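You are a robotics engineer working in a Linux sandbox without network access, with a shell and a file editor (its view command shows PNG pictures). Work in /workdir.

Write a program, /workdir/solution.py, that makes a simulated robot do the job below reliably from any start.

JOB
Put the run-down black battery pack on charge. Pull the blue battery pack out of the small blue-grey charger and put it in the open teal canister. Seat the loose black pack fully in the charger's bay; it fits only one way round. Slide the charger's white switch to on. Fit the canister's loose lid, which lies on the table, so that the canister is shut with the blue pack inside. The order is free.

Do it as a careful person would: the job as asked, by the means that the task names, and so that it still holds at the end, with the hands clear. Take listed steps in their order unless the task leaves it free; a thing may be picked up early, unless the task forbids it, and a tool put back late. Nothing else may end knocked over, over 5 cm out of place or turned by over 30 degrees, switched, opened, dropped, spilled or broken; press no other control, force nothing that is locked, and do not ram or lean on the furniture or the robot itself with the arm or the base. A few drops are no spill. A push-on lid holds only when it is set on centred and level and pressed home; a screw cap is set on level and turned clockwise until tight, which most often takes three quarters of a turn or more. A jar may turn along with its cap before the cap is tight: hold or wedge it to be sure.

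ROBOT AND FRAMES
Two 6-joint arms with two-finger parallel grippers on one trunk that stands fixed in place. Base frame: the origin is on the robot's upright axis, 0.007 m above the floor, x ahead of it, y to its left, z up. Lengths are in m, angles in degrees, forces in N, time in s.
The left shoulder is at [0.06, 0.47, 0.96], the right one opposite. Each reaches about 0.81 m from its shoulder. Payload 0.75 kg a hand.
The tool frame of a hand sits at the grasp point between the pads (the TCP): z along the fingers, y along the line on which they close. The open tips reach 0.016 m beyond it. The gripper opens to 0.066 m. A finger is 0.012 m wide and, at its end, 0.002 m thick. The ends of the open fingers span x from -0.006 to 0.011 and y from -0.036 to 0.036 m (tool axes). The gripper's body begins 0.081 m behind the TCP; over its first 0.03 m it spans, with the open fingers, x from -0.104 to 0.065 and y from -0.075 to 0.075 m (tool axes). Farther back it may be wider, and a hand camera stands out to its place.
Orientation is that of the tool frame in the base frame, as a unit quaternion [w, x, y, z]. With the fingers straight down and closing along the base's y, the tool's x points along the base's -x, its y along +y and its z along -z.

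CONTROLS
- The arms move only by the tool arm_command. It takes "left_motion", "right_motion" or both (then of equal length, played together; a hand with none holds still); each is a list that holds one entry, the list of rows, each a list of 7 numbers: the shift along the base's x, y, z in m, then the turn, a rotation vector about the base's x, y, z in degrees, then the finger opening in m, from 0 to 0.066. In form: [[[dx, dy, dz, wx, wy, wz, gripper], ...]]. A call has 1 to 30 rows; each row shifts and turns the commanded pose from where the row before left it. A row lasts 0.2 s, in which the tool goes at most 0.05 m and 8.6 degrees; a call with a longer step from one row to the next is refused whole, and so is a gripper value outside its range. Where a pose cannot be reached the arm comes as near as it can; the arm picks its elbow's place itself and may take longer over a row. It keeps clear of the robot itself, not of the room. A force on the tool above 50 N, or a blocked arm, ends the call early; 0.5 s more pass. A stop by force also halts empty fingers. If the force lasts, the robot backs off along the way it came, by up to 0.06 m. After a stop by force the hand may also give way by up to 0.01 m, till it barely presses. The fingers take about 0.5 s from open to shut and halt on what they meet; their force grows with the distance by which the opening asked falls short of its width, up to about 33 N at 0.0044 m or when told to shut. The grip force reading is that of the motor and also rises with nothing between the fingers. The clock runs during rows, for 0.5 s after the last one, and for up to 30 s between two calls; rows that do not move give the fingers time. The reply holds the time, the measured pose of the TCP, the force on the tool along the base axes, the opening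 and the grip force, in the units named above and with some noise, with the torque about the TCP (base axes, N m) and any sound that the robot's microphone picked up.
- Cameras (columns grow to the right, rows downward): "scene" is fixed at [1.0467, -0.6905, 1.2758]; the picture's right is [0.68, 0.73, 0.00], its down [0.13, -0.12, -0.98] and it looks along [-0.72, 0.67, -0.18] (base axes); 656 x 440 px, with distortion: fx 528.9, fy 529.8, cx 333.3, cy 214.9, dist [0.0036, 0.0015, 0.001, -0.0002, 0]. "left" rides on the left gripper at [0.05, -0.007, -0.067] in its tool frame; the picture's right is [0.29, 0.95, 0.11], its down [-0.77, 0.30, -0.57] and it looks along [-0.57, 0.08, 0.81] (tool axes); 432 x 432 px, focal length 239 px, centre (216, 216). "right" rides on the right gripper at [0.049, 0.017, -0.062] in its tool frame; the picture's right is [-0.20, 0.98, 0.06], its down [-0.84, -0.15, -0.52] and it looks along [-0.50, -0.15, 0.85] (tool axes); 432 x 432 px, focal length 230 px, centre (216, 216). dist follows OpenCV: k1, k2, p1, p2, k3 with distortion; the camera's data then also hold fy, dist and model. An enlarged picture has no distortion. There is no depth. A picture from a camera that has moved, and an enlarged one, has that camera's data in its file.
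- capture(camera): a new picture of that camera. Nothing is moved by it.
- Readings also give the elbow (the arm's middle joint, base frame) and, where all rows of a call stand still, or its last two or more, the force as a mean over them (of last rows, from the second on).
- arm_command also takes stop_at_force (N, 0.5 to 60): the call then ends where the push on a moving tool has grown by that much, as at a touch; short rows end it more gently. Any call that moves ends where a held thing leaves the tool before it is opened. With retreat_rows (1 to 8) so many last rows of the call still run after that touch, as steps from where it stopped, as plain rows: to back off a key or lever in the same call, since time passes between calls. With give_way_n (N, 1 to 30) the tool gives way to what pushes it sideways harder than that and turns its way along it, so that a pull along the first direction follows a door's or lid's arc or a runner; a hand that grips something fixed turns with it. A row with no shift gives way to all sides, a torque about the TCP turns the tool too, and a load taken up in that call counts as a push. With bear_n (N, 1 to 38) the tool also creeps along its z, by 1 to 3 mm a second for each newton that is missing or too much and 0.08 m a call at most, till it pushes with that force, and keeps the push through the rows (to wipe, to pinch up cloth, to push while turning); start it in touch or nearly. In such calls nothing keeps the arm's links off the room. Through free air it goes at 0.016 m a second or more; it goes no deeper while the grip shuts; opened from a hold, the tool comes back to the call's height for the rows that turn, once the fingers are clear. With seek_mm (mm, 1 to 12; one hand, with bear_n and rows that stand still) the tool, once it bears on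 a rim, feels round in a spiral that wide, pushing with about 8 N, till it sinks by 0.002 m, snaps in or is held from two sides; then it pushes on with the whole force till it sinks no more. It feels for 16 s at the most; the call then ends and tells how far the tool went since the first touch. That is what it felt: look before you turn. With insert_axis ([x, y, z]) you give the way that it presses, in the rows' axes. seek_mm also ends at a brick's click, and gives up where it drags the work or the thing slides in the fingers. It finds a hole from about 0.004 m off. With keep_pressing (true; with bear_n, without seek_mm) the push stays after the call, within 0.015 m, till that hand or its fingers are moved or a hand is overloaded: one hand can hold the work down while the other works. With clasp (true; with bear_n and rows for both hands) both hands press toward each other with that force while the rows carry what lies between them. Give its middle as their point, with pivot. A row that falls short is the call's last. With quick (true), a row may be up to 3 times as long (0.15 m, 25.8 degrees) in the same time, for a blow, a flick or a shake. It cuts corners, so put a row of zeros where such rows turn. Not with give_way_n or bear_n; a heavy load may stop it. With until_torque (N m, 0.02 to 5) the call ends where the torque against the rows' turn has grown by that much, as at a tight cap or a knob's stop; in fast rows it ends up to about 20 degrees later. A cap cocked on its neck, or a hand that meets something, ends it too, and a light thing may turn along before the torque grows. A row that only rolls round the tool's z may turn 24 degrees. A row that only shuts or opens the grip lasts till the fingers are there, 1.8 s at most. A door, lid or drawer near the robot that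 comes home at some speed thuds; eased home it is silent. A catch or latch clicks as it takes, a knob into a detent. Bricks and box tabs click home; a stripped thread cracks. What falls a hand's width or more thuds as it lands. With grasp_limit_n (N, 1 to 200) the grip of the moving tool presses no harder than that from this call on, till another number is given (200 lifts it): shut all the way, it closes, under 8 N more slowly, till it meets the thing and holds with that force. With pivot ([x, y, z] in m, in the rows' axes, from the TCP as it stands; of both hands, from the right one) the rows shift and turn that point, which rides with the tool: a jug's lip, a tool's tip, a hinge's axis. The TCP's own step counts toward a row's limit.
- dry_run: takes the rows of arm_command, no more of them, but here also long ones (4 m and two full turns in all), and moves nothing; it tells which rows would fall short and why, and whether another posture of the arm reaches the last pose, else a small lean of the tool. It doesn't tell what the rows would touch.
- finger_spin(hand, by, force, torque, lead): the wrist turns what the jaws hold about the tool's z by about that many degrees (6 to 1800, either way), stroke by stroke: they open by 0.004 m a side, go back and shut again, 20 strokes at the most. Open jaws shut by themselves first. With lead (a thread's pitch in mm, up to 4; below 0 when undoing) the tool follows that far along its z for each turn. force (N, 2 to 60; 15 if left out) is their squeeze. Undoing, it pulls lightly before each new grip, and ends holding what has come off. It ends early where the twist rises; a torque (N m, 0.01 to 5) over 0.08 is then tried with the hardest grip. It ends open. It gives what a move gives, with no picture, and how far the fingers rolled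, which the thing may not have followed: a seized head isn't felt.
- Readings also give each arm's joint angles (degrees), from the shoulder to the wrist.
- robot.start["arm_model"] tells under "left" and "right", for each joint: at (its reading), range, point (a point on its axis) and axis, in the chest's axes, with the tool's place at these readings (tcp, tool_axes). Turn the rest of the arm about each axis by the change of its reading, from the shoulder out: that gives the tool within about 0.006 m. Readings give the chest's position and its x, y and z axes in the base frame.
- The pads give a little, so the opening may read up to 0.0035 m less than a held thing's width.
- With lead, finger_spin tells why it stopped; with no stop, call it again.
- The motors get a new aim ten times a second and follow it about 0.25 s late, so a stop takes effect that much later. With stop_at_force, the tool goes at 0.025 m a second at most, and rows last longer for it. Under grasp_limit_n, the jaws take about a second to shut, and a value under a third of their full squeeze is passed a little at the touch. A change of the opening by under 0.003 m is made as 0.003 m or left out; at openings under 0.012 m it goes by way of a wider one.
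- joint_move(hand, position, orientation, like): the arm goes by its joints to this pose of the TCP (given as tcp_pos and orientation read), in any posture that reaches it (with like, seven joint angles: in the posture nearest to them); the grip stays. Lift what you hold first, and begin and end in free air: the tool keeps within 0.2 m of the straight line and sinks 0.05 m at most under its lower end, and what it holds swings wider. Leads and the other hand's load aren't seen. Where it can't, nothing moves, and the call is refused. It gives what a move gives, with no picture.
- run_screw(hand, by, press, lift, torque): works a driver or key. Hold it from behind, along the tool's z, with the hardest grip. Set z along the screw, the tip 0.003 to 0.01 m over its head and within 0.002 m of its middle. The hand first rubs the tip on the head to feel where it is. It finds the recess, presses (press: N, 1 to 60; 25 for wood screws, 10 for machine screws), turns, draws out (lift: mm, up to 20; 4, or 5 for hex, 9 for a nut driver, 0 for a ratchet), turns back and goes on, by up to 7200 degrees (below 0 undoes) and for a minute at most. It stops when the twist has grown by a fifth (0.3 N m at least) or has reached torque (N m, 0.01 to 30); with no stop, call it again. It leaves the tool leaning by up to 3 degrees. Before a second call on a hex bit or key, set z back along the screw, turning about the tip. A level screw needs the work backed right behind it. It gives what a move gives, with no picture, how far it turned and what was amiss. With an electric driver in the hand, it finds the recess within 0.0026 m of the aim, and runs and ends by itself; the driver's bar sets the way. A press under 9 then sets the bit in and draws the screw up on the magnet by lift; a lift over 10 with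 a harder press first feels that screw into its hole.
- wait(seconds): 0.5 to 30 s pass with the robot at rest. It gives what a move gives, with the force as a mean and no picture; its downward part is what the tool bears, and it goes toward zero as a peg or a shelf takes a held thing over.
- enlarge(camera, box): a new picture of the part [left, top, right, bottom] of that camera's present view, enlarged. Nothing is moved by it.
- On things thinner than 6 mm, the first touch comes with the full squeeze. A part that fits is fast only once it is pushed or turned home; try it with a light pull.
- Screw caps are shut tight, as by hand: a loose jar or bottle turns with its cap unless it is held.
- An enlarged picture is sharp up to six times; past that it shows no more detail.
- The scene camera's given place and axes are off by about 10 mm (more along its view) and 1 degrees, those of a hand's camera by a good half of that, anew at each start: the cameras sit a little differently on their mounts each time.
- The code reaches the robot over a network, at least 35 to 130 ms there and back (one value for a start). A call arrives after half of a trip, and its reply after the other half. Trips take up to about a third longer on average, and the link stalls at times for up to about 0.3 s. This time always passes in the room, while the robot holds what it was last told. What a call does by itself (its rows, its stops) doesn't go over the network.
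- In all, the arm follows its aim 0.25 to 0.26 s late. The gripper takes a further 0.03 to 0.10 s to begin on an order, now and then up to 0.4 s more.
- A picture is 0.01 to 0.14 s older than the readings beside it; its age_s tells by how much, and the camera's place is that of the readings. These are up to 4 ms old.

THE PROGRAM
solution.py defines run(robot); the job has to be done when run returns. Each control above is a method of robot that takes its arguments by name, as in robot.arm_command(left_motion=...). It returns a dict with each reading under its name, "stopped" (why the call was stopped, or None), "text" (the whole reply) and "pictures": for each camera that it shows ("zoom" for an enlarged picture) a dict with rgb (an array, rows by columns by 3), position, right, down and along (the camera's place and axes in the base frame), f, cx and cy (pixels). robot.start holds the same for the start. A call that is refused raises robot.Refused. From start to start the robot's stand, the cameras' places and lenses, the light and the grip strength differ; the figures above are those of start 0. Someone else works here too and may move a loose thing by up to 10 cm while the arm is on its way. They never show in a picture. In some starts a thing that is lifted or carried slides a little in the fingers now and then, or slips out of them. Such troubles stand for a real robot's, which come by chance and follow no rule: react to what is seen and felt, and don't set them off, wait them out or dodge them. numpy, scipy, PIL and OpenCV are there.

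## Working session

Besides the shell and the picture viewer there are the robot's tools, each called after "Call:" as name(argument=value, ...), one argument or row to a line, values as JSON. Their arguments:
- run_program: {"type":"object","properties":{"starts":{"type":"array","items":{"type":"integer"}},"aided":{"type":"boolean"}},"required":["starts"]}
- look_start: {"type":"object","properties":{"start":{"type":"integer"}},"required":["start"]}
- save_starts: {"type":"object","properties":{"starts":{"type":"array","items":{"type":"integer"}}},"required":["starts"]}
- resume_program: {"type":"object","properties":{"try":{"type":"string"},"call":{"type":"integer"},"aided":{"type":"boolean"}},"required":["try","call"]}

Start 0 reads:
t: 0.0
left_tcp_pos: [0.2738, 0.2259, 1.215]
left_orientation: [-0.003, -0.001, 1.0, 0.005]
left_contact_force: [0.1, 0.2, 0.7]
left_torque: [-0.01, 0.07, -0.01]
left_opening: 0.066
left_finger_force: 0.1
left_joint angles: [48.8, 2.3, 0.0, 56.0, 0.0, 122.3, 48.8]
left_elbow: [0.107, 0.416, 1.2571]
right_tcp_pos: [0.3005, -0.47, 1.1577]
right_orientation: [-0.003, -0.002, 1.0, -0.001]
right_contact_force: [-0.3, -0.7, -0.2]
right_torque: [0.01, 0.01, -0.01]
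right_opening: 0.066
right_finger_force: 0.0
right_joint angles: [0.1, -19.3, 0.0, 90.9, -0.1, 108.8, -0.2]
right_elbow: [0.017, -0.4699, 1.2631]
chest position: [0.0, -0.0001, 0.96]
chest axes: [[1.0, 0.0, 0.0], [0.0, 1.0, 0.0], [0.0, 0.0, 1.0]]
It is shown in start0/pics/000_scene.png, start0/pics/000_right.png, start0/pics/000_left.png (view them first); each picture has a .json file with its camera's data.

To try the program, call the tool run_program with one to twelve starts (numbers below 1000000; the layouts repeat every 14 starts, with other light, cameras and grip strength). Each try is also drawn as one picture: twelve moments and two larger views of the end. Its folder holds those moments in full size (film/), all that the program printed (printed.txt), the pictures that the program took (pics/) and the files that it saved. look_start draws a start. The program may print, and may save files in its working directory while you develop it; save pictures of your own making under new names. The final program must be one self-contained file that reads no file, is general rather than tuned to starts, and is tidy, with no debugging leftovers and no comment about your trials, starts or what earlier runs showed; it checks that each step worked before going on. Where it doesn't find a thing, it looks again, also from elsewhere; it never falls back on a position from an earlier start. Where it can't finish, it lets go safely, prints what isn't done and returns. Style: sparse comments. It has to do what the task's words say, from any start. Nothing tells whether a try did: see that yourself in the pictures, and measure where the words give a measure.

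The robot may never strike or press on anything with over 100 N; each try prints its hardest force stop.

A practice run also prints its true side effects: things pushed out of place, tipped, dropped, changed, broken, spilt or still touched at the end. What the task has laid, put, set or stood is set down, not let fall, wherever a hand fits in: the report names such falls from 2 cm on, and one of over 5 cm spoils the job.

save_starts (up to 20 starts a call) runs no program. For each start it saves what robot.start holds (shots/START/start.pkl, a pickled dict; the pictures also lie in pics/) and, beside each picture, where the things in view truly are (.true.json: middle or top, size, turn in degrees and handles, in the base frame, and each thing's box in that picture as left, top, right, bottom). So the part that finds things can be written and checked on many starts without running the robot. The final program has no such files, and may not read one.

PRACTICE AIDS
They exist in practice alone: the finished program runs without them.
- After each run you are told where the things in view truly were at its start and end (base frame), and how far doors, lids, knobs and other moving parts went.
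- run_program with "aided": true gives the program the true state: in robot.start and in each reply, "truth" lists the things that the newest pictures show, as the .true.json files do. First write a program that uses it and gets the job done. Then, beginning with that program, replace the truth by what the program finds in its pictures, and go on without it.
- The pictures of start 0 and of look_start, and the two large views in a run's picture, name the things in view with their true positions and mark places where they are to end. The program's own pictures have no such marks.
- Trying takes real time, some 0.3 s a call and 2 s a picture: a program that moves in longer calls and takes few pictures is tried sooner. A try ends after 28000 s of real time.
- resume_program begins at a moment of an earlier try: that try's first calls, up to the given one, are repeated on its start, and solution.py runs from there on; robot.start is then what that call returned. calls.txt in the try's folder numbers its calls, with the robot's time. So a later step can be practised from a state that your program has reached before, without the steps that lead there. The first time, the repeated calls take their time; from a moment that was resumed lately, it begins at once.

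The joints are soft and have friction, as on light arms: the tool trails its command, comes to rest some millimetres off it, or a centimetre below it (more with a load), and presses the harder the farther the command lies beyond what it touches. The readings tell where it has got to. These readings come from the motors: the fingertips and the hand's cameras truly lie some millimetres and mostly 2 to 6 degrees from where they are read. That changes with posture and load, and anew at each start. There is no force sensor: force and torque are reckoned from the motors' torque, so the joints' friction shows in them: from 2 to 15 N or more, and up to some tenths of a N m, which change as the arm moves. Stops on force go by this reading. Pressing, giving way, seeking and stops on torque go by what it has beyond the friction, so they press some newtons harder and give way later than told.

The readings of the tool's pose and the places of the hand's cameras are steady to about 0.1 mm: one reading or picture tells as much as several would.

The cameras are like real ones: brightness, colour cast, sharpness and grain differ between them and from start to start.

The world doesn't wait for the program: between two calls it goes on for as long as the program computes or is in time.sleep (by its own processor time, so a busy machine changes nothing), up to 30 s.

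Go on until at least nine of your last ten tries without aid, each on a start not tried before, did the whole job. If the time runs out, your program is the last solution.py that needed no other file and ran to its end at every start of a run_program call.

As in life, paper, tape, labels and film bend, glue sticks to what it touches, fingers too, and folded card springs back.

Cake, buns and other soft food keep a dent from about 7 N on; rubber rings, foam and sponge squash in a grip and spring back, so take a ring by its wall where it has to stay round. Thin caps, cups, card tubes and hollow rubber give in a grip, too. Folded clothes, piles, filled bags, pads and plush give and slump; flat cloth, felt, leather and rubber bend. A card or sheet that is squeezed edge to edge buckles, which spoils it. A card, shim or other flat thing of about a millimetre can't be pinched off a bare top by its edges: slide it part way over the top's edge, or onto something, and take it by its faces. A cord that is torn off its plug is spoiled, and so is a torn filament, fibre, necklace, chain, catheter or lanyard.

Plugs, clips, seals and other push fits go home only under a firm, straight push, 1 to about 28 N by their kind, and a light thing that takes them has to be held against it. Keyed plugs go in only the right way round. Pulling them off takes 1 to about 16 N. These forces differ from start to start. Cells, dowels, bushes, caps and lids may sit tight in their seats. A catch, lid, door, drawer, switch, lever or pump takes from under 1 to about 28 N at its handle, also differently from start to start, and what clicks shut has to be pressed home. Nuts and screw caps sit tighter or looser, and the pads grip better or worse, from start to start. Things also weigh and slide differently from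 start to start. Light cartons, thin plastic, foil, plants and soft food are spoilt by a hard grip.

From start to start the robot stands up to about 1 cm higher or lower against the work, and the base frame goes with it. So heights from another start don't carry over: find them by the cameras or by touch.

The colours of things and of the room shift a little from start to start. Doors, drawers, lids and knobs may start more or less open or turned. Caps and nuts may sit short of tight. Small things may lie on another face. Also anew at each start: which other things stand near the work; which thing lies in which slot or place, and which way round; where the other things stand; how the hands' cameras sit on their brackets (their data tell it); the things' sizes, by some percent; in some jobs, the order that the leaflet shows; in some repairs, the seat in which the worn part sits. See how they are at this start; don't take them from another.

```bash
cd /workdir; ls -laR . | head -50; cat start0/pics/*.json; nproc; python3 -c "import cv2, scipy, numpy; print(cv2.__version__, scipy.__version__, numpy.__version__)"
```

```text
.:
total 16
drwxr-xr-x  4 agent agent 4096 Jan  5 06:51 .
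drwxr-xr-x 22 root  root  4096 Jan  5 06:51 ..
drwxr-xr-x  2 agent agent 4096 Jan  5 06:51 pics
drwxr-xr-x  3 agent agent 4096 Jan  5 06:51 start0

./pics:
total 8
drwxr-xr-x 2 agent agent 4096 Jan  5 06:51 .
drwxr-xr-x 4 agent agent 4096 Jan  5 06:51 ..

./start0:
total 12
drwxr-xr-x 3 agent agent 4096 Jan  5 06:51 .
drwxr-xr-x 4 agent agent 4096 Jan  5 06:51 ..
drwxr-xr-x 2 agent agent 4096 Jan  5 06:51 pics

./start0/pics:
total 936
drwxr-xr-x 2 agent agent   4096 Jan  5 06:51 .
drwxr-xr-x 3 agent agent   4096 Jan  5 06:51 ..
-rw-r--r-- 1 agent agent    197 Jan  1  1970 000_left.json
-rw-r--r-- 1 agent agent 255555 Jan  1  1970 000_left.png
-rw-r--r-- 1 agent agent    200 Jan  1  1970 000_right.json
-rw-r--r-- 1 agent agent 216144 Jan  1  1970 000_right.png
-rw-r--r-- 1 agent agent    273 Jan  1  1970 000_scene.json
-rw-r--r-- 1 agent agent 461833 Jan  1  1970 000_scene.png
{"position": [0.2265, 0.2173, 1.2833], "right": [-0.2905, 0.9519, -0.098], "down": [0.7704, 0.2933, 0.566], "along": [0.5674, 0.0888, -0.8185], "f": 239.0, "cx": 216.0, "cy": 216.0, "age_s": 0.078}{"position": [0.2523, -0.4527, 1.2208], "right": [0.2015, 0.9776, -0.0606], "down": [0.8443, -0.1419, 0.5168], "along": [0.4966, -0.1554, -0.854], "f": 230.3, "cx": 216.0, "cy": 216.0, "age_s": 0.082}{"position": [1.0467, -0.6905, 1.2758], "right": [0.6841, 0.7294, 0.0], "down": [0.1279, -0.12, -0.9845], "along": [-0.7181, 0.6735, -0.1754], "f": 528.9, "cx": 333.3, "cy": 214.9, "fy": 529.8, "dist": [0.0036, 0.0015, 0.001, -0.0002, 0], "model": "radial", "age_s": 0.085}2
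4.12.0 1.16.1 2.3.5
```

View /workdir/start0/pics/000_scene.png

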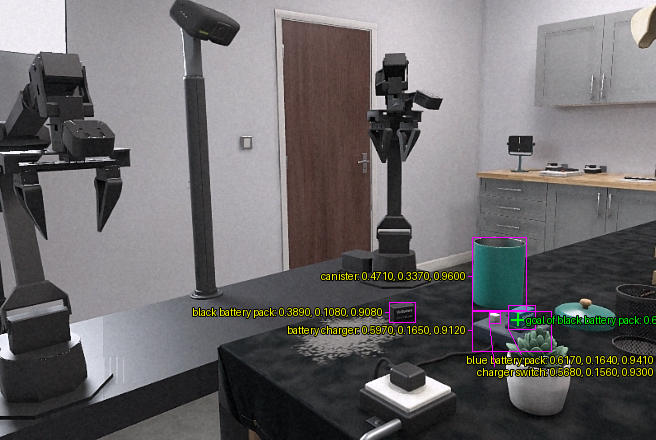

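View /workdir/start0/pics/000_right.png

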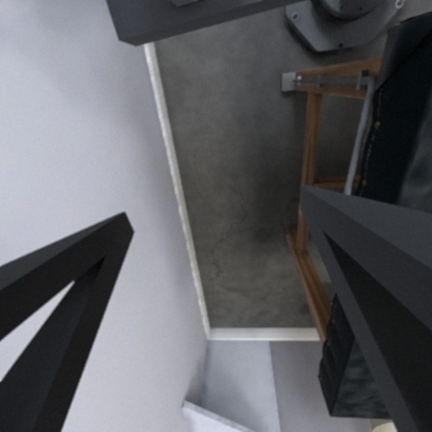

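View /workdir/start0/pics/000_left.png

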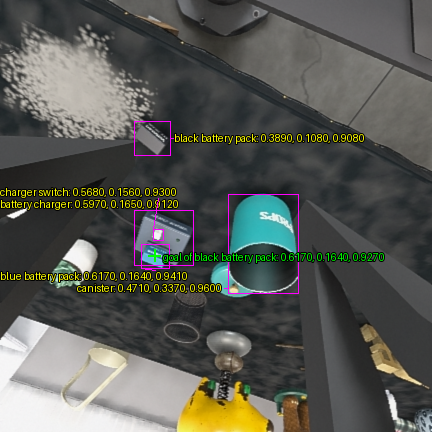

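Call:
save_starts(
  starts=[0,1,2,3,4,5,6,7,8,9,10,11,12,13,14,15,16,17,18,19],
)

```text
shots/0: start.pkl, pics/000_scene.true.json, pics/000_right.true.json, pics/000_left.true.json
shots/1: start.pkl, pics/000_scene.true.json, pics/000_right.true.json, pics/000_left.true.json
shots/2: start.pkl, pics/000_scene.true.json, pics/000_right.true.json, pics/000_left.true.json
shots/3: start.pkl, pics/000_scene.true.json, pics/000_right.true.json, pics/000_left.true.json
shots/4: start.pkl, pics/000_scene.true.json, pics/000_right.true.json, pics/000_left.true.json
shots/5: start.pkl, pics/000_scene.true.json, pics/000_right.true.json, pics/000_left.true.json
shots/6: start.pkl, pics/000_scene.true.json, pics/000_right.true.json, pics/000_left.true.json
shots/7: start.pkl, pics/000_scene.true.json, pics/000_right.true.json, pics/000_left.true.json
shots/8: start.pkl, pics/000_scene.true.json, pics/000_right.true.json, pics/000_left.true.json
shots/9: start.pkl, pics/000_scene.true.json, pics/000_right.true.json, pics/000_left.true.json
shots/10: start.pkl, pics/000_scene.true.json, pics/000_right.true.json, pics/000_left.true.json
shots/11: start.pkl, pics/000_scene.true.json, pics/000_right.true.json, pics/000_left.true.json
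shots/12: start.pkl, pics/000_scene.true.json, pics/000_right.true.json, pics/000_left.true.json
shots/13: start.pkl, pics/000_scene.true.json, pics/000_right.true.json, pics/000_left.true.json
shots/14: start.pkl, pics/000_scene.true.json, pics/000_right.true.json, pics/000_left.true.json
shots/15: start.pkl, pics/000_scene.true.json, pics/000_right.true.json, pics/000_left.true.json
shots/16: start.pkl, pics/000_scene.true.json, pics/000_right.true.json, pics/000_left.true.json
shots/17: start.pkl, pics/000_scene.true.json, pics/000_right.true.json, pics/000_left.true.json
shots/18: start.pkl, pics/000_scene.true.json, pics/000_right.true.json, pics/000_left.true.json
shots/19: start.pkl, pics/000_scene.true.json, pics/000_right.true.json, pics/000_left.true.json
```

```bash
cd /workdir; ls -R shots/0; for f in shots/0/pics/*.true.json; do echo $f; cat $f; echo; done; python3 -c "
import pickle
d=pickle.load(open('shots/0/start.pkl','rb'))
for k,v in d.items():
    if k=='pictures':
        for c,p in v.items(): print(c,{a:(b if a!='rgb' else b.shape) for a,b in p.items()})
    else: print(k,repr(v))
"
```

```text
shots/0:
pics
start.pkl

shots/0/pics:
000_left.json
000_left.png
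000_left.true.json
000_right.json
000_right.png
000_right.true.json
000_scene.json
000_scene.png
000_scene.true.json
shots/0/pics/000_left.true.json
{"time_s": 0.0, "things": [{"name": "battery charger", "centre": [0.597, 0.165, 0.912], "size": [0.1, 0.1, 0.038], "yaw": -95.0, "tilt": 0, "foot_top_z": [0.893, 0.931], "box": [134, 210, 193, 265]}, {"name": "blue battery pack", "centre": [0.617, 0.164, 0.941], "size": [0.046, 0.024, 0.03], "yaw": -95.0, "tilt": 0, "foot_top_z": [0.926, 0.956], "box": [141, 244, 169, 268]}, {"name": "canister", "centre": [0.471, 0.337, 0.96], "size": [0.106, 0.106, 0.135], "yaw": -95.0, "tilt": 0, "foot_top_z": [0.893, 1.028], "box": [228, 194, 298, 293]}, {"name": "black battery pack", "centre": [0.389, 0.108, 0.908], "size": [0.046, 0.024, 0.03], "yaw": -112.0, "tilt": 0, "foot_top_z": [0.893, 0.923], "box": [134, 121, 170, 155]}, {"name": "charger bay", "top": [0.617, 0.164, 0.927], "size": [0.048, 0.026], "yaw": -95.0}, {"name": "charger switch", "centre": [0.568, 0.156, 0.93], "handles": [[0.568, 0.156, 0.931]], "moves": "slides", "axis": [-0.09, -1.0, 0.0], "now": 0.0, "shut_open": [0.0, 0.014], "box": [153, 229, 163, 240]}]}
shots/0/pics/000_right.true.json
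{"time_s": 0.0, "things": [{"name": "battery charger", "centre": [0.597, 0.165, 0.912], "size": [0.1, 0.1, 0.038], "yaw": -95.0, "tilt": 0, "foot_top_z": [0.893, 0.931]}, {"name": "blue battery pack", "centre": [0.617, 0.164, 0.941], "size": [0.046, 0.024, 0.03], "yaw": -95.0, "tilt": 0, "foot_top_z": [0.926, 0.956]}, {"name": "canister", "centre": [0.471, 0.337, 0.96], "size": [0.106, 0.106, 0.135], "yaw": -95.0, "tilt": 0, "foot_top_z": [0.893, 1.028]}, {"name": "black battery pack", "centre": [0.389, 0.108, 0.908], "size": [0.046, 0.024, 0.03], "yaw": -112.0, "tilt": 0, "foot_top_z": [0.893, 0.923]}, {"name": "charger bay", "top": [0.617, 0.164, 0.927], "size": [0.048, 0.026], "yaw": -95.0}, {"name": "charger switch", "centre": [0.568, 0.156, 0.93], "handles": [[0.568, 0.156, 0.931]], "moves": "slides", "axis": [-0.09, -1.0, 0.0], "now": 0.0, "shut_open": [0.0, 0.014]}]}
shots/0/pics/000_scene.true.json
{"time_s": 0.0, "things": [{"name": "battery charger", "centre": [0.597, 0.165, 0.912], "size": [0.1, 0.1, 0.038], "yaw": -95.0, "tilt": 0, "foot_top_z": [0.893, 0.931], "box": [472, 311, 551, 351]}, {"name": "blue battery pack", "centre": [0.617, 0.164, 0.941], "size": [0.046, 0.024, 0.03], "yaw": -95.0, "tilt": 0, "foot_top_z": [0.926, 0.956], "box": [508, 305, 535, 329]}, {"name": "canister", "centre": [0.471, 0.337, 0.96], "size": [0.106, 0.106, 0.135], "yaw": -95.0, "tilt": 0, "foot_top_z": [0.893, 1.028], "box": [472, 237, 526, 310]}, {"name": "black battery pack", "centre": [0.389, 0.108, 0.908], "size": [0.046, 0.024, 0.03], "yaw": -112.0, "tilt": 0, "foot_top_z": [0.893, 0.923], "box": [389, 302, 415, 322]}, {"name": "charger bay", "top": [0.617, 0.164, 0.927], "size": [0.048, 0.026], "yaw": -95.0}, {"name": "charger switch", "centre": [0.568, 0.156, 0.93], "handles":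 [[0.568, 0.156, 0.931]], "moves": "slides", "axis": [-0.09, -1.0, 0.0], "now": 0.0, "shut_open": [0.0, 0.014], "box": [489, 312, 500, 323]}]}
stopped None
text 't: 0.0\nleft_tcp_pos: [0.2738, 0.2259, 1.215]\nleft_orientation: [-0.003, -0.001, 1.0, 0.005]\nleft_contact_force: [0.1, 0.2, 0.7]\nleft_torque: [-0.01, 0.07, -0.01]\nleft_opening: 0.066\nleft_finger_force: 0.1\nleft_joint angles: [48.8, 2.3, 0.0, 56.0, 0.0, 122.3, 48.8]\nleft_elbow: [0.107, 0.416, 1.2571]\nright_tcp_pos: [0.3005, -0.47, 1.1577]\nright_orientation: [-0.003, -0.002, 1.0, -0.001]\nright_contact_force: [-0.3, -0.7, -0.2]\nright_torque: [0.01, 0.01, -0.01]\nright_opening: 0.066\nright_finger_force: 0.0\nright_joint angles: [0.1, -19.3, 0.0, 90.9, -0.1, 108.8, -0.2]\nright_elbow: [0.017, -0.4699, 1.2631]\nchest position: [0.0, -0.0001, 0.96]\nchest axes: [[1.0, 0.0, 0.0], [0.0, 1.0, 0.0], [0.0, 0.0, 1.0]]'
t 0.0
left_tcp_pos [0.2738, 0.2259, 1.215]
left_orientation [-0.003, -0.001, 1.0, 0.005]
left_contact_force [0.1, 0.2, 0.7]
left_torque [-0.01, 0.07, -0.01]
left_opening 0.066
left_finger_force 0.1
left_joint angles [48.8, 2.3, 0.0, 56.0, 0.0, 122.3, 48.8]
left_elbow [0.107, 0.416, 1.2571]
right_tcp_pos [0.3005, -0.47, 1.1577]
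right_orientation [-0.003, -0.002, 1.0, -0.001]
right_contact_force [-0.3, -0.7, -0.2]
right_torque [0.01, 0.01, -0.01]
right_opening 0.066
right_finger_force 0.0
right_joint angles [0.1, -19.3, 0.0, 90.9, -0.1, 108.8, -0.2]
right_elbow [0.017, -0.4699, 1.2631]
chest position [0.0, -0.0001, 0.96]
chest axes [[1.0, 0.0, 0.0], [0.0, 1.0, 0.0], [0.0, 0.0, 1.0]]
scene {'position': array([ 1.0467, -0.6905,  1.2758]), 'right': array([0.6841, 0.7294, 0.    ]), 'down': array([ 0.1279, -0.12  , -0.9845]), 'along': array([-0.7181,  0.6735, -0.1754]), 'f': 528.9, 'cx': 333.3, 'cy': 214.9, 'fy': 529.8, 'dist': array([ 0.0036,  0.0015,  0.001 , -0.0002,  0.    ]), 'model': 'radial', 'age_s': 0.085, 'rgb': (440, 656, 3)}
right {'position': array([ 0.2523, -0.4527,  1.2208]), 'right': array([ 0.2015,  0.9776, -0.0606]), 'down': array([ 0.8443, -0.1419,  0.5168]), 'along': array([ 0.4966, -0.1554, -0.854 ]), 'f': 230.3, 'cx': 216.0, 'cy': 216.0, 'age_s': 0.082, 'rgb': (432, 432, 3)}
left {'position': array([0.2265, 0.2173, 1.2833]), 'right': array([-0.2905,  0.9519, -0.098 ]), 'down': array([0.7704, 0.2933, 0.566 ]), 'along': array([ 0.5674,  0.0888, -0.8185]), 'f': 239.0, 'cx': 216.0, 'cy': 216.0, 'age_s': 0.078, 'rgb': (432, 432, 3)}
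arm_model {'left': {'at': [48.82, 2.32, 0.0, 56.04, -0.05, 122.34, 48.79], 'range': [[-175.0, 175.0], [-104.0, 70.0], [0.0, 0.0], [2.0, 178.0], [-175.0, 175.0], [-105.0, 126.0], [-175.0, 175.0]], 'point': [[0.06, 0.47, -0.0481], [0.06, 0.47, 0.0], [0.06, 0.47, 0.0], [0.1072, 0.4161, 0.2973], [0.2193, 0.2879, 0.4023], [0.2753, 0.2239, 0.4547], [0.2746, 0.2249, 0.35]], 'axis': [[0.0, 0.0, -1.0], [0.7526, 0.6585, 0.0], [0.0, 0.0, 0.0], [0.7526, 0.6585, 0.0], [-0.5606, 0.6407, -0.5246], [0.7523, 0.6588, 0.0007], [0.0075, -0.0097, 0.9999]], 'slides': [False, False, False, False, False, False, False], 'tcp': [0.2739, 0.2258, 0.255], 'tool_axes': [[-1.0, -0.0009, 0.0067], [-0.0008, 1.0, 0.0097], [-0.0067, 0.0097, -0.9999]]}, 'right': {'at': [0.06, -19.26, 0.0, 90.87, -0.08, 108.84, -0.18], 'range': [[-175.0, 175.0], [-104.0, 70.0], [0.0, 0.0], [2.0, 178.0], [-175.0, 175.0], [-105.0, 126.0], [-175.0, 175.0]], 'point': [[0.06, -0.47, -0.0481], [0.06, -0.47, 0.0], [0.06, -0.47, 0.0], [0.0172, -0.47, 0.3029], [0.207, -0.4699, 0.366], [0.3019, -0.4698, 0.3975], [0.3011, -0.4699, 0.2928]], 'axis': [[0.0, 0.0, 1.0], [-0.001, 1.0, 0.0], [0.0, 0.0, 0.0], [-0.001, 1.0, 0.0], [0.9489, 0.0009, 0.3156], [-0.0006, 1.0, -0.0014], [-0.0078, -0.0014, -1.0]], 'slides': [False, False, False, False, False, False, False], 'tcp': [0.3004, -0.47, 0.1978], 'tool_axes': [[-1.0, -0.0029, 0.007], [-0.0029, 1.0, -0.0013], [-0.007, -0.0014, -1.0]]}}
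```

```bash
cd /workdir; cat > lst.py <<'E'
import json,pickle,sys
for s in range(20):
    d=pickle.load(open(f'shots/{s}/start.pkl','rb'))
    print('==',s,d['left_tcp_pos'],d['right_tcp_pos'],'scene',d['pictures']['scene']['position'],d['pictures']['scene']['along'],d['pictures']['scene']['f'],d['pictures']['scene']['rgb'].shape,d['pictures']['left']['rgb'].shape,d['pictures']['left']['f'])
    seen={}
    for c in ['scene','left','right']:
        for t in json.load(open(f'shots/{s}/pics/000_{c}.true.json'))['things']:
            seen.setdefault(t['name'],t)
    for n,t in seen.items():
        print('   ',{k:v for k,v in t.items() if k not in('box','moves','handles','tilt')})
E
python3 lst.py
python3 - <<'E'
from PIL import Image
for c in ['scene','left','right']:
  for part in range(2):
    ims=[Image.open(f'/workdir/shots/{s}/pics/000_{c}.png') for s in range(part*8,part*8+8)]
    w=max(i.width for i in ims);h=max(i.height for i in ims)
    n=3 if c=='scene' else 4
    o=Image.new('RGB',(w*n,h*((8+n-1)//n)))
    for k,i in enumerate(ims): o.paste(i,(k%n*w,k//n*h))
    o.save(f'/workdir/pics/m_{c}{part}.png')
E
```

```text
== 0 [0.2738, 0.2259, 1.215] [0.3005, -0.47, 1.1577] scene [ 1.0467 -0.6905  1.2758] [-0.7181  0.6735 -0.1754] 528.9 (440, 656, 3) (432, 432, 3) 239.0
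    {'name': 'battery charger', 'centre': [0.597, 0.165, 0.912], 'size': [0.1, 0.1, 0.038], 'yaw': -95.0, 'foot_top_z': [0.893, 0.931]}
    {'name': 'blue battery pack', 'centre': [0.617, 0.164, 0.941], 'size': [0.046, 0.024, 0.03], 'yaw': -95.0, 'foot_top_z': [0.926, 0.956]}
    {'name': 'canister', 'centre': [0.471, 0.337, 0.96], 'size': [0.106, 0.106, 0.135], 'yaw': -95.0, 'foot_top_z': [0.893, 1.028]}
    {'name': 'black battery pack', 'centre': [0.389, 0.108, 0.908], 'size': [0.046, 0.024, 0.03], 'yaw': -112.0, 'foot_top_z': [0.893, 0.923]}
    {'name': 'charger bay', 'top': [0.617, 0.164, 0.927], 'size': [0.048, 0.026], 'yaw': -95.0}
    {'name': 'charger switch', 'centre': [0.568, 0.156, 0.93], 'axis': [-0.09, -1.0, 0.0], 'now': 0.0, 'shut_open': [0.0, 0.014]}
== 1 [0.2998, 0.4702, 1.1574] [0.2615, -0.2395, 1.2143] scene [ 0.2002 -0.6992  1.3667] [ 0.3861  0.8208 -0.4209] 551.3 (440, 656, 3) (432, 432, 3) 237.1
    {'name': 'battery charger', 'centre': [0.59, -0.219, 0.911], 'size': [0.1, 0.1, 0.038], 'yaw': -96.0, 'foot_top_z': [0.892, 0.93]}
    {'name': 'blue battery pack', 'centre': [0.61, -0.221, 0.941], 'size': [0.046, 0.024, 0.03], 'yaw': -96.0, 'foot_top_z': [0.926, 0.956]}
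    {'name': 'canister', 'centre': [0.468, -0.045, 0.96], 'size': [0.106, 0.106, 0.135], 'yaw': -96.0, 'foot_top_z': [0.892, 1.027]}
    {'name': 'black battery pack', 'centre': [0.423, -0.259, 0.907], 'size': [0.046, 0.024, 0.03], 'yaw': -95.0, 'foot_top_z': [0.892, 0.922]}
    {'name': 'charger bay', 'top': [0.61, -0.221, 0.926], 'size': [0.048, 0.026], 'yaw': -96.0}
    {'name': 'charger switch', 'centre': [0.56, -0.228, 0.929], 'axis': [-0.11, -0.99, 0.0], 'now': 0.0, 'shut_open': [0.0, 0.014]}
    {'name': 'wooden word sign', 'centre': [0.642, 0.509, 0.943], 'size': [0.295, 0.023, 0.102], 'yaw': -109.0, 'foot_top_z': [0.892, 0.994]}
== 2 [0.3004, 0.4696, 1.1573] [0.2922, -0.2013, 1.2179] scene [ 0.812  -1.0321  1.3732] [-0.3635  0.8891 -0.278 ] 598.8 (440, 656, 3) (432, 432, 3) 235.5
    {'name': 'battery charger', 'centre': [0.574, -0.164, 0.916], 'size': [0.1, 0.1, 0.038], 'yaw': -90.0, 'foot_top_z': [0.897, 0.935]}
    {'name': 'blue battery pack', 'centre': [0.594, -0.164, 0.945], 'size': [0.046, 0.024, 0.03], 'yaw': -90.0, 'foot_top_z': [0.93, 0.96]}
    {'name': 'canister', 'centre': [0.433, -0.004, 0.964], 'size': [0.106, 0.106, 0.135], 'yaw': -90.0, 'foot_top_z': [0.897, 1.032]}
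    {'name': 'black battery pack', 'centre': [0.38, -0.26, 0.912], 'size': [0.046, 0.024, 0.03], 'yaw': -107.0, 'foot_top_z': [0.897, 0.927]}
    {'name': 'charger bay', 'top': [0.594, -0.164, 0.931], 'size': [0.048, 0.026], 'yaw': -90.0}
    {'name': 'charger switch', 'centre': [0.546, -0.176, 0.934], 'axis': [0.0, -1.0, 0.0], 'now': 0.0, 'shut_open': [0.0, 0.014]}
    {'name': 'wooden word sign', 'centre': [0.642, 0.596, 0.943], 'size': [0.326, 0.026, 0.093], 'yaw': -68.0, 'foot_top_z': [0.897, 0.99]}
    {'name': 'battery charger cord', 'centre': [0.561, -0.378, 0.909], 'corners': [[0.595, -0.484, 0.948], [0.574, -0.215, 0.905], [0.574, -0.215, 0.905], [0.564, -0.489, 0.915]], 'top_z': 0.954}
== 3 [0.3, 0.4703, 1.1572] [0.3001, -0.4706, 1.1574] scene [ 1.1246 -0.5353  1.474 ] [-0.7829  0.4201 -0.4588] 592.9 (440, 656, 3) (432, 432, 3) 235.0
    {'name': 'battery charger', 'centre': [0.594, -0.115, 0.922], 'size': [0.1, 0.1, 0.038], 'yaw': -86.0, 'foot_top_z': [0.903, 0.941]}
    {'name': 'blue battery pack', 'centre': [0.614, -0.114, 0.952], 'size': [0.046, 0.024, 0.03], 'yaw': -86.0, 'foot_top_z': [0.937, 0.967]}
    {'name': 'canister', 'centre': [0.443, 0.035, 0.971], 'size': [0.106, 0.106, 0.135], 'yaw': -86.0, 'foot_top_z': [0.903, 1.038]}
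    {'name': 'black battery pack', 'centre': [0.414, -0.192, 0.918], 'size': [0.046, 0.024, 0.03], 'yaw': -80.0, 'foot_top_z': [0.903, 0.933]}
    {'name': 'charger bay', 'top': [0.614, -0.114, 0.937], 'size': [0.048, 0.026], 'yaw': -86.0}
    {'name': 'charger switch', 'centre': [0.567, -0.129, 0.94], 'axis': [0.07, -1.0, 0.0], 'now': 0.0, 'shut_open': [0.0, 0.014]}
    {'name': 'wooden word sign', 'centre': [0.485, 0.64, 0.947], 'size': [0.285, 0.022, 0.088], 'yaw': -64.0, 'foot_top_z': [0.903, 0.991]}
    {'name': 'battery charger cord', 'centre': [0.596, -0.329, 0.915], 'corners': [[0.637, -0.433, 0.954], [0.597, -0.166, 0.911], [0.597, -0.166, 0.911], [0.607, -0.44, 0.922]], 'top_z': 0.961}
    {'name': 'battery charger plug', 'centre': [0.667, -0.431, 0.943], 'size': [0.036, 0.04, 0.043], 'yaw': -86.0, 'foot_top_z': [0.922, 0.965]}
== 4 [0.2996, 0.4697, 1.1576] [0.2952, -0.2965, 1.2208] scene [ 0.4562 -0.8393  1.2821] [ 0.0195  0.9553 -0.295 ] 496.1 (440, 656, 3) (432, 432, 3) 221.6
    {'name': 'battery charger', 'centre': [0.611, -0.273, 0.918], 'size': [0.1, 0.1, 0.038], 'yaw': -95.0, 'foot_top_z': [0.899, 0.937]}
    {'name': 'blue battery pack', 'centre': [0.631, -0.274, 0.947], 'size': [0.046, 0.024, 0.03], 'yaw': -95.0, 'foot_top_z': [0.932, 0.962]}
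    {'name': 'canister', 'centre': [0.485, -0.101, 0.966], 'size': [0.106, 0.106, 0.135], 'yaw': -95.0, 'foot_top_z': [0.899, 1.034]}
    {'name': 'black battery pack', 'centre': [0.44, -0.34, 0.914], 'size': [0.046, 0.024, 0.03], 'yaw': -110.0, 'foot_top_z': [0.899, 0.929]}
    {'name': 'charger bay', 'top': [0.631, -0.274, 0.933], 'size': [0.048, 0.026], 'yaw': -95.0}
    {'name': 'charger switch', 'centre': [0.582, -0.282, 0.936], 'axis': [-0.08, -1.0, 0.0], 'now': 0.0, 'shut_open': [0.0, 0.014]}
== 5 [0.2989, 0.2934, 1.2201] [0.3001, -0.47, 1.1577] scene [-0.2572  0.3982  1.3037] [ 0.8384 -0.4884 -0.2418] 522.4 (440, 656, 3) (432, 432, 3) 231.7
    {'name': 'battery charger', 'centre': [0.611, 0.121, 0.916], 'size': [0.1, 0.1, 0.038], 'yaw': -84.0, 'foot_top_z': [0.897, 0.935]}
    {'name': 'blue battery pack', 'centre': [0.631, 0.124, 0.945], 'size': [0.046, 0.024, 0.03], 'yaw': -84.0, 'foot_top_z': [0.93, 0.96]}
    {'name': 'canister', 'centre': [0.454, 0.265, 0.964], 'size': [0.106, 0.106, 0.135], 'yaw': -84.0, 'foot_top_z': [0.897, 1.032]}
    {'name': 'black battery pack', 'centre': [0.438, 0.0, 0.912], 'size': [0.046, 0.024, 0.03], 'yaw': -71.0, 'foot_top_z': [0.897, 0.927]}
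    {'name': 'charger bay', 'top': [0.631, 0.124, 0.931], 'size': [0.048, 0.026], 'yaw': -84.0}
    {'name': 'charger switch', 'centre': [0.584, 0.106, 0.934], 'axis': [0.11, -0.99, 0.0], 'now': 0.0, 'shut_open': [0.0, 0.014]}
    {'name': 'lid', 'centre': [0.599, 0.345, 0.919], 'size': [0.112, 0.112, 0.044], 'yaw': -60.0, 'foot_top_z': [0.897, 0.941]}
== 6 [0.3002, 0.47, 1.1568] [0.2979, -0.2944, 1.22] scene [ 0.711  -0.7473  1.4376] [-0.3355  0.7907 -0.5121] 538.0 (440, 656, 3) (432, 432, 3) 226.4
    {'name': 'battery charger', 'centre': [0.591, -0.26, 0.916], 'size': [0.1, 0.1, 0.038], 'yaw': -92.0, 'foot_top_z': [0.897, 0.935]}
    {'name': 'blue battery pack', 'centre': [0.611, -0.261, 0.946], 'size': [0.046, 0.024, 0.03], 'yaw': -92.0, 'foot_top_z': [0.931, 0.961]}
    {'name': 'canister', 'centre': [0.458, -0.094, 0.964], 'size': [0.106, 0.106, 0.135], 'yaw': -92.0, 'foot_top_z': [0.897, 1.032]}
    {'name': 'black battery pack', 'centre': [0.39, -0.337, 0.912], 'size': [0.046, 0.024, 0.03], 'yaw': -87.0, 'foot_top_z': [0.897, 0.927]}
    {'name': 'charger bay', 'top': [0.611, -0.261, 0.931], 'size': [0.048, 0.026], 'yaw': -92.0}
    {'name': 'charger switch', 'centre': [0.562, -0.271, 0.934], 'axis': [-0.04, -1.0, 0.0], 'now': 0.0, 'shut_open': [0.0, 0.014]}
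    {'name': 'wooden word sign', 'centre': [0.641, 0.545, 0.945], 'size': [0.311, 0.024, 0.096], 'yaw': -54.0, 'foot_top_z': [0.897, 0.993]}
    {'name': 'battery charger cord', 'centre': [0.568, -0.473, 0.909], 'corners': [[0.597, -0.58, 0.948], [0.588, -0.311, 0.905], [0.588, -0.311, 0.905], [0.566, -0.584, 0.915]], 'top_z': 0.954}
== 7 [0.2594, 0.3286, 1.2294] [0.3, -0.47, 1.1579] scene [ 1.0204 -0.7131  1.2936] [-0.7038  0.688  -0.1773] 573.7 (440, 656, 3) (432, 432, 3) 274.7
    {'name': 'battery charger', 'centre': [0.563, 0.176, 0.925], 'size': [0.1, 0.1, 0.038], 'yaw': -92.0, 'foot_top_z': [0.906, 0.944]}
    {'name': 'blue battery pack', 'centre': [0.583, 0.175, 0.955], 'size': [0.046, 0.024, 0.03], 'yaw': -92.0, 'foot_top_z': [0.94, 0.97]}
    {'name': 'canister', 'centre': [0.428, 0.341, 0.974], 'size': [0.106, 0.106, 0.135], 'yaw': -92.0, 'foot_top_z': [0.906, 1.041]}
    {'name': 'black battery pack', 'centre': [0.365, 0.126, 0.921], 'size': [0.046, 0.024, 0.03], 'yaw': -84.0, 'foot_top_z': [0.906, 0.936]}
    {'name': 'charger bay', 'top': [0.583, 0.175, 0.94], 'size': [0.048, 0.026], 'yaw': -92.0}
    {'name': 'charger switch', 'centre': [0.534, 0.165, 0.943], 'axis': [-0.03, -1.0, 0.0], 'now': 0.0, 'shut_open': [0.0, 0.014]}
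== 8 [0.2976, 0.2946, 1.2248] [0.3, -0.4704, 1.1575] scene [0.5981 0.8098 1.3848] [-0.1867 -0.8957 -0.4035] 571.8 (440, 656, 3) (432, 432, 3) 244.4
    {'name': 'battery charger', 'centre': [0.587, 0.19, 0.922], 'size': [0.1, 0.1, 0.038], 'yaw': -94.0, 'foot_top_z': [0.903, 0.941]}
    {'name': 'blue battery pack', 'centre': [0.607, 0.188, 0.951], 'size': [0.046, 0.024, 0.03], 'yaw': -94.0, 'foot_top_z': [0.936, 0.966]}
    {'name': 'canister', 'centre': [0.459, 0.36, 0.97], 'size': [0.106, 0.106, 0.135], 'yaw': -94.0, 'foot_top_z': [0.903, 1.038]}
    {'name': 'black battery pack', 'centre': [0.391, 0.115, 0.918], 'size': [0.046, 0.024, 0.03], 'yaw': -107.0, 'foot_top_z': [0.903, 0.933]}
    {'name': 'charger bay', 'top': [0.607, 0.188, 0.937], 'size': [0.048, 0.026], 'yaw': -94.0}
    {'name': 'charger switch', 'centre': [0.558, 0.18, 0.94], 'axis': [-0.07, -1.0, 0.0], 'now': 0.0, 'shut_open': [0.0, 0.014]}
== 9 [0.3001, 0.4697, 1.1578] [0.2752, -0.2242, 1.2271] scene [ 0.2805 -0.7035  1.4132] [ 0.2531  0.8377 -0.4839] 547.8 (440, 656, 3) (432, 432, 3) 220.9
    {'name': 'battery charger', 'centre': [0.585, -0.214, 0.925], 'size': [0.1, 0.1, 0.038], 'yaw': -95.0, 'foot_top_z': [0.906, 0.944]}
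    {'name': 'blue battery pack', 'centre': [0.605, -0.215, 0.954], 'size': [0.046, 0.024, 0.03], 'yaw': -95.0, 'foot_top_z': [0.939, 0.969]}
    {'name': 'canister', 'centre': [0.459, -0.043, 0.973], 'size': [0.106, 0.106, 0.135], 'yaw': -95.0, 'foot_top_z': [0.906, 1.041]}
    {'name': 'black battery pack', 'centre': [0.403, -0.258, 0.921], 'size': [0.046, 0.024, 0.03], 'yaw': -81.0, 'foot_top_z': [0.906, 0.936]}
    {'name': 'charger bay', 'top': [0.605, -0.215, 0.94], 'size': [0.048, 0.026], 'yaw': -95.0}
    {'name': 'charger switch', 'centre': [0.556, -0.223, 0.943], 'axis': [-0.08, -1.0, 0.0], 'now': 0.0, 'shut_open': [0.0, 0.014]}
    {'name': 'wooden word sign', 'centre': [0.627, 0.598, 0.953], 'size': [0.307, 0.024, 0.095], 'yaw': -42.0, 'foot_top_z': [0.906, 1.001]}
== 10 [0.3003, 0.4707, 1.1574] [0.3005, -0.4708, 1.1578] scene [ 0.6396 -0.8956  1.2812] [-0.3464  0.9131 -0.215 ] 610.9 (440, 656, 3) (432, 432, 3) 236.8
    {'name': 'battery charger', 'centre': [0.551, -0.164, 0.925], 'size': [0.1, 0.1, 0.038], 'yaw': -91.0, 'foot_top_z': [0.906, 0.944]}
    {'name': 'blue battery pack', 'centre': [0.571, -0.164, 0.955], 'size': [0.046, 0.024, 0.03], 'yaw': -91.0, 'foot_top_z': [0.94, 0.97]}
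    {'name': 'canister', 'centre': [0.413, -0.002, 0.974], 'size': [0.106, 0.106, 0.135], 'yaw': -91.0, 'foot_top_z': [0.906, 1.041]}
    {'name': 'black battery pack', 'centre': [0.377, -0.254, 0.921], 'size': [0.046, 0.024, 0.03], 'yaw': -74.0, 'foot_top_z': [0.906, 0.936]}
    {'name': 'charger bay', 'top': [0.571, -0.164, 0.94], 'size': [0.048, 0.026], 'yaw': -91.0}
    {'name': 'charger switch', 'centre': [0.523, -0.175, 0.943], 'axis': [-0.01, -1.0, 0.0], 'now': 0.0, 'shut_open': [0.0, 0.014]}
    {'name': 'battery charger cord', 'centre': [0.535, -0.378, 0.918], 'corners': [[0.566, -0.484, 0.957], [0.55, -0.215, 0.914], [0.55, -0.215, 0.914], [0.536, -0.489, 0.925]], 'top_z': 0.964}
    {'name': 'battery charger plug', 'centre': [0.596, -0.485, 0.946], 'size': [0.036, 0.04, 0.043], 'yaw': -91.0, 'foot_top_z': [0.925, 0.968]}
    {'name': 'wooden word sign', 'centre': [0.612, 0.628, 0.954], 'size': [0.307, 0.024, 0.094], 'yaw': -38.0, 'foot_top_z': [0.907, 1.001]}
== 11 [0.2996, 0.4697, 1.1574] [0.2766, -0.2222, 1.2189] scene [ 0.0886 -0.7092  1.3523] [ 0.601   0.7047 -0.377 ] 541.6 (440, 656, 3) (432, 432, 3) 233.9
    {'name': 'battery charger', 'centre': [0.616, -0.27, 0.915], 'size': [0.1, 0.1, 0.038], 'yaw': -97.0, 'foot_top_z': [0.896, 0.934]}
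    {'name': 'blue battery pack', 'centre': [0.636, -0.272, 0.945], 'size': [0.046, 0.024, 0.03], 'yaw': -97.0, 'foot_top_z': [0.93, 0.96]}
    {'name': 'canister', 'centre': [0.496, -0.094, 0.964], 'size': [0.106, 0.106, 0.135], 'yaw': -97.0, 'foot_top_z': [0.896, 1.031]}
    {'name': 'black battery pack', 'centre': [0.441, -0.31, 0.911], 'size': [0.046, 0.024, 0.03], 'yaw': -96.0, 'foot_top_z': [0.896, 0.926]}
    {'name': 'charger bay', 'top': [0.636, -0.272, 0.93], 'size': [0.048, 0.026], 'yaw': -97.0}
    {'name': 'charger switch', 'centre': [0.587, -0.278, 0.933], 'axis': [-0.12, -0.99, 0.0], 'now': 0.0, 'shut_open': [0.0, 0.014]}
    {'name': 'wooden word sign', 'centre': [0.681, 0.46, 0.944], 'size': [0.322, 0.025, 0.095], 'yaw': -48.0, 'foot_top_z': [0.896, 0.991]}
== 12 [0.3, 0.4707, 1.1574] [0.3004, -0.47, 1.1575] scene [ 1.1762 -0.5291  1.4329] [-0.8229  0.4123 -0.391 ] 598.8 (440, 656, 3) (432, 432, 3) 268.8
    {'name': 'battery charger', 'centre': [0.557, -0.184, 0.929], 'size': [0.1, 0.1, 0.038], 'yaw': -91.0, 'foot_top_z': [0.91, 0.948]}
    {'name': 'blue battery pack', 'centre': [0.577, -0.184, 0.959], 'size': [0.046, 0.024, 0.03], 'yaw': -91.0, 'foot_top_z': [0.944, 0.974]}
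    {'name': 'canister', 'centre': [0.42, -0.021, 0.977], 'size': [0.106, 0.106, 0.135], 'yaw': -91.0, 'foot_top_z': [0.91, 1.045]}
    {'name': 'black battery pack', 'centre': [0.383, -0.269, 0.925], 'size': [0.046, 0.024, 0.03], 'yaw': -89.0, 'foot_top_z': [0.91, 0.94]}
    {'name': 'charger bay', 'top': [0.577, -0.184, 0.944], 'size': [0.048, 0.026], 'yaw': -91.0}
    {'name': 'charger switch', 'centre': [0.528, -0.195, 0.947], 'axis': [-0.02, -1.0, 0.0], 'now': 0.0, 'shut_open': [0.0, 0.014]}
    {'name': 'battery charger cord', 'centre': [0.538, -0.397, 0.922], 'corners': [[0.569, -0.504, 0.961], [0.555, -0.235, 0.918], [0.555, -0.235, 0.918], [0.539, -0.508, 0.928]], 'top_z': 0.967}
    {'name': 'battery charger plug', 'centre': [0.599, -0.505, 0.95], 'size': [0.036, 0.04, 0.043], 'yaw': -91.0, 'foot_top_z': [0.928, 0.971]}
    {'name': 'wooden word sign', 'centre': [0.592, 0.607, 0.955], 'size': [0.318, 0.025, 0.09], 'yaw': -97.0, 'foot_top_z': [0.91, 1.0]}
== 13 [0.2998, 0.4693, 1.1576] [0.2757, -0.2223, 1.2145] scene [-0.2476 -0.3552  1.4539] [ 0.7649  0.4458 -0.465 ] 556.3 (440, 656, 3) (432, 432, 3) 234.8
    {'name': 'battery charger', 'centre': [0.612, -0.271, 0.912], 'size': [0.1, 0.1, 0.038], 'yaw': -97.0, 'foot_top_z': [0.893, 0.931]}
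    {'name': 'blue battery pack', 'centre': [0.632, -0.274, 0.941], 'size': [0.046, 0.024, 0.03], 'yaw': -97.0, 'foot_top_z': [0.926, 0.956]}
    {'name': 'canister', 'centre': [0.491, -0.096, 0.96], 'size': [0.106, 0.106, 0.135], 'yaw': -97.0, 'foot_top_z': [0.893, 1.028]}
    {'name': 'black battery pack', 'centre': [0.407, -0.326, 0.908], 'size': [0.046, 0.024, 0.03], 'yaw': -91.0, 'foot_top_z': [0.893, 0.923]}
    {'name': 'charger bay', 'top': [0.632, -0.274, 0.927], 'size': [0.048, 0.026], 'yaw': -97.0}
    {'name': 'charger switch', 'centre': [0.583, -0.28, 0.93], 'axis': [-0.11, -0.99, 0.0], 'now': 0.0, 'shut_open': [0.0, 0.014]}
== 14 [0.2679, 0.2328, 1.2151] [0.3003, -0.4702, 1.1578] scene [ 1.227  -0.4293  1.3137] [-0.874   0.4236 -0.238 ] 508.9 (440, 656, 3) (432, 432, 3) 272.8
    {'name': 'battery charger', 'centre': [0.597, 0.165, 0.912], 'size': [0.1, 0.1, 0.038], 'yaw': -95.0, 'foot_top_z': [0.893, 0.931]}
    {'name': 'blue battery pack', 'centre': [0.617, 0.164, 0.941], 'size': [0.046, 0.024, 0.03], 'yaw': -95.0, 'foot_top_z': [0.926, 0.956]}
    {'name': 'canister', 'centre': [0.471, 0.337, 0.96], 'size': [0.106, 0.106, 0.135], 'yaw': -95.0, 'foot_top_z': [0.893, 1.028]}
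    {'name': 'black battery pack', 'centre': [0.389, 0.108, 0.908], 'size': [0.046, 0.024, 0.03], 'yaw': -112.0, 'foot_top_z': [0.893, 0.923]}
    {'name': 'charger bay', 'top': [0.617, 0.164, 0.927], 'size': [0.048, 0.026], 'yaw': -95.0}
    {'name': 'charger switch', 'centre': [0.568, 0.156, 0.93], 'axis': [-0.09, -1.0, 0.0], 'now': 0.0, 'shut_open': [0.0, 0.014]}
== 15 [0.2999, 0.4702, 1.1573] [0.3005, -0.291, 1.2146] scene [ 0.4773 -0.7782  1.2787] [-0.0439  0.9564 -0.2886] 547.4 (440, 656, 3) (432, 432, 3) 236.9
    {'name': 'battery charger', 'centre': [0.59, -0.219, 0.911], 'size': [0.1, 0.1, 0.038], 'yaw': -96.0, 'foot_top_z': [0.892, 0.93]}
    {'name': 'blue battery pack', 'centre': [0.61, -0.221, 0.941], 'size': [0.046, 0.024, 0.03], 'yaw': -96.0, 'foot_top_z': [0.926, 0.956]}
    {'name': 'canister', 'centre': [0.468, -0.045, 0.96], 'size': [0.106, 0.106, 0.135], 'yaw': -96.0, 'foot_top_z': [0.892, 1.027]}
    {'name': 'black battery pack', 'centre': [0.423, -0.259, 0.907], 'size': [0.046, 0.024, 0.03], 'yaw': -95.0, 'foot_top_z': [0.892, 0.922]}
    {'name': 'charger bay', 'top': [0.61, -0.221, 0.926], 'size': [0.048, 0.026], 'yaw': -96.0}
    {'name': 'charger switch', 'centre': [0.56, -0.228, 0.929], 'axis': [-0.11, -0.99, 0.0], 'now': 0.0, 'shut_open': [0.0, 0.014]}
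    {'name': 'wooden word sign', 'centre': [0.642, 0.509, 0.943], 'size': [0.295, 0.023, 0.102], 'yaw': -109.0, 'foot_top_z': [0.892, 0.994]}
    {'name': 'battery charger cord', 'centre': [0.553, -0.43, 0.904], 'corners': [[0.574, -0.539, 0.943], [0.584, -0.27, 0.9], [0.584, -0.27, 0.9], [0.544, -0.541, 0.911]], 'top_z': 0.949}
== 16 [0.3001, 0.4698, 1.1573] [0.287, -0.2087, 1.2182] scene [ 1.1787 -0.2609  1.4076] [-0.8447  0.3185 -0.43  ] 592.9 (440, 656, 3) (432, 432, 3) 257.9
    {'name': 'battery charger', 'centre': [0.574, -0.164, 0.916], 'size': [0.1, 0.1, 0.038], 'yaw': -90.0, 'foot_top_z': [0.897, 0.935]}
    {'name': 'blue battery pack', 'centre': [0.594, -0.164, 0.945], 'size': [0.046, 0.024, 0.03], 'yaw': -90.0, 'foot_top_z': [0.93, 0.96]}
    {'name': 'canister', 'centre': [0.433, -0.004, 0.964], 'size': [0.106, 0.106, 0.135], 'yaw': -90.0, 'foot_top_z': [0.897, 1.032]}
    {'name': 'black battery pack', 'centre': [0.38, -0.26, 0.912], 'size': [0.046, 0.024, 0.03], 'yaw': -107.0, 'foot_top_z': [0.897, 0.927]}
    {'name': 'charger bay', 'top': [0.594, -0.164, 0.931], 'size': [0.048, 0.026], 'yaw': -90.0}
    {'name': 'charger switch', 'centre': [0.546, -0.176, 0.934], 'axis': [0.0, -1.0, 0.0], 'now': 0.0, 'shut_open': [0.0, 0.014]}
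    {'name': 'wooden word sign', 'centre': [0.642, 0.596, 0.943], 'size': [0.326, 0.026, 0.093], 'yaw': -68.0, 'foot_top_z': [0.897, 0.99]}
    {'name': 'battery charger cord', 'centre': [0.561, -0.378, 0.909], 'corners': [[0.595, -0.484, 0.948], [0.574, -0.215, 0.905], [0.574, -0.215, 0.905], [0.564, -0.489, 0.915]], 'top_z': 0.954}
== 17 [0.3, 0.4704, 1.1572] [0.2998, -0.4709, 1.1573] scene [ 0.6659 -0.8793  1.3234] [-0.3601  0.895  -0.2632] 617.0 (440, 656, 3) (432, 432, 3) 260.0
    {'name': 'battery charger', 'centre': [0.594, -0.115, 0.922], 'size': [0.1, 0.1, 0.038], 'yaw': -86.0, 'foot_top_z': [0.903, 0.941]}
    {'name': 'blue battery pack', 'centre': [0.614, -0.114, 0.952], 'size': [0.046, 0.024, 0.03], 'yaw': -86.0, 'foot_top_z': [0.937, 0.967]}
    {'name': 'canister', 'centre': [0.443, 0.035, 0.971], 'size': [0.106, 0.106, 0.135], 'yaw': -86.0, 'foot_top_z': [0.903, 1.038]}
    {'name': 'black battery pack', 'centre': [0.414, -0.192, 0.918], 'size': [0.046, 0.024, 0.03], 'yaw': -80.0, 'foot_top_z': [0.903, 0.933]}
    {'name': 'charger bay', 'top': [0.614, -0.114, 0.937], 'size': [0.048, 0.026], 'yaw': -86.0}
    {'name': 'charger switch', 'centre': [0.567, -0.129, 0.94], 'axis': [0.07, -1.0, 0.0], 'now': 0.0, 'shut_open': [0.0, 0.014]}
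    {'name': 'wooden word sign', 'centre': [0.485, 0.64, 0.947], 'size': [0.285, 0.022, 0.088], 'yaw': -64.0, 'foot_top_z': [0.903, 0.991]}
    {'name': 'battery charger cord', 'centre': [0.596, -0.329, 0.915], 'corners': [[0.637, -0.433, 0.954], [0.597, -0.166, 0.911], [0.597, -0.166, 0.911], [0.607, -0.44, 0.922]], 'top_z': 0.961}
    {'name': 'battery charger plug', 'centre': [0.667, -0.431, 0.943], 'size': [0.036, 0.04, 0.043], 'yaw': -86.0, 'foot_top_z': [0.922, 0.965]}
== 18 [0.2996, 0.4698, 1.1576] [0.2948, -0.297, 1.221] scene [ 0.3156 -1.106   1.5736] [ 0.1557  0.8611 -0.484 ] 604.8 (440, 656, 3) (432, 432, 3) 231.9
    {'name': 'battery charger', 'centre': [0.611, -0.273, 0.918], 'size': [0.1, 0.1, 0.038], 'yaw': -95.0, 'foot_top_z': [0.899, 0.937]}
    {'name': 'blue battery pack', 'centre': [0.631, -0.274, 0.947], 'size': [0.046, 0.024, 0.03], 'yaw': -95.0, 'foot_top_z': [0.932, 0.962]}
    {'name': 'canister', 'centre': [0.485, -0.101, 0.966], 'size': [0.106, 0.106, 0.135], 'yaw': -95.0, 'foot_top_z': [0.899, 1.034]}
    {'name': 'black battery pack', 'centre': [0.44, -0.34, 0.914], 'size': [0.046, 0.024, 0.03], 'yaw': -110.0, 'foot_top_z': [0.899, 0.929]}
    {'name': 'charger bay', 'top': [0.631, -0.274, 0.933], 'size': [0.048, 0.026], 'yaw': -95.0}
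    {'name': 'charger switch', 'centre': [0.582, -0.282, 0.936], 'axis': [-0.08, -1.0, 0.0], 'now': 0.0, 'shut_open': [0.0, 0.014]}
== 19 [0.2806, 0.2164, 1.2198] [0.3, -0.4701, 1.1574] scene [1.1512 0.3825 1.4437] [-0.807  -0.3787 -0.4531] 598.8 (440, 656, 3) (432, 432, 3) 225.0
    {'name': 'battery charger', 'centre': [0.611, 0.121, 0.916], 'size': [0.1, 0.1, 0.038], 'yaw': -84.0, 'foot_top_z': [0.897, 0.935]}
    {'name': 'blue battery pack', 'centre': [0.631, 0.124, 0.945], 'size': [0.046, 0.024, 0.03], 'yaw': -84.0, 'foot_top_z': [0.93, 0.96]}
    {'name': 'canister', 'centre': [0.454, 0.265, 0.964], 'size': [0.106, 0.106, 0.135], 'yaw': -84.0, 'foot_top_z': [0.897, 1.032]}
    {'name': 'black battery pack', 'centre': [0.438, 0.0, 0.912], 'size': [0.046, 0.024, 0.03], 'yaw': -71.0, 'foot_top_z': [0.897, 0.927]}
    {'name': 'charger bay', 'top': [0.631, 0.124, 0.931], 'size': [0.048, 0.026], 'yaw': -84.0}
    {'name': 'charger switch', 'centre': [0.584, 0.106, 0.934], 'axis': [0.11, -0.99, 0.0], 'now': 0.0, 'shut_open': [0.0, 0.014]}
```

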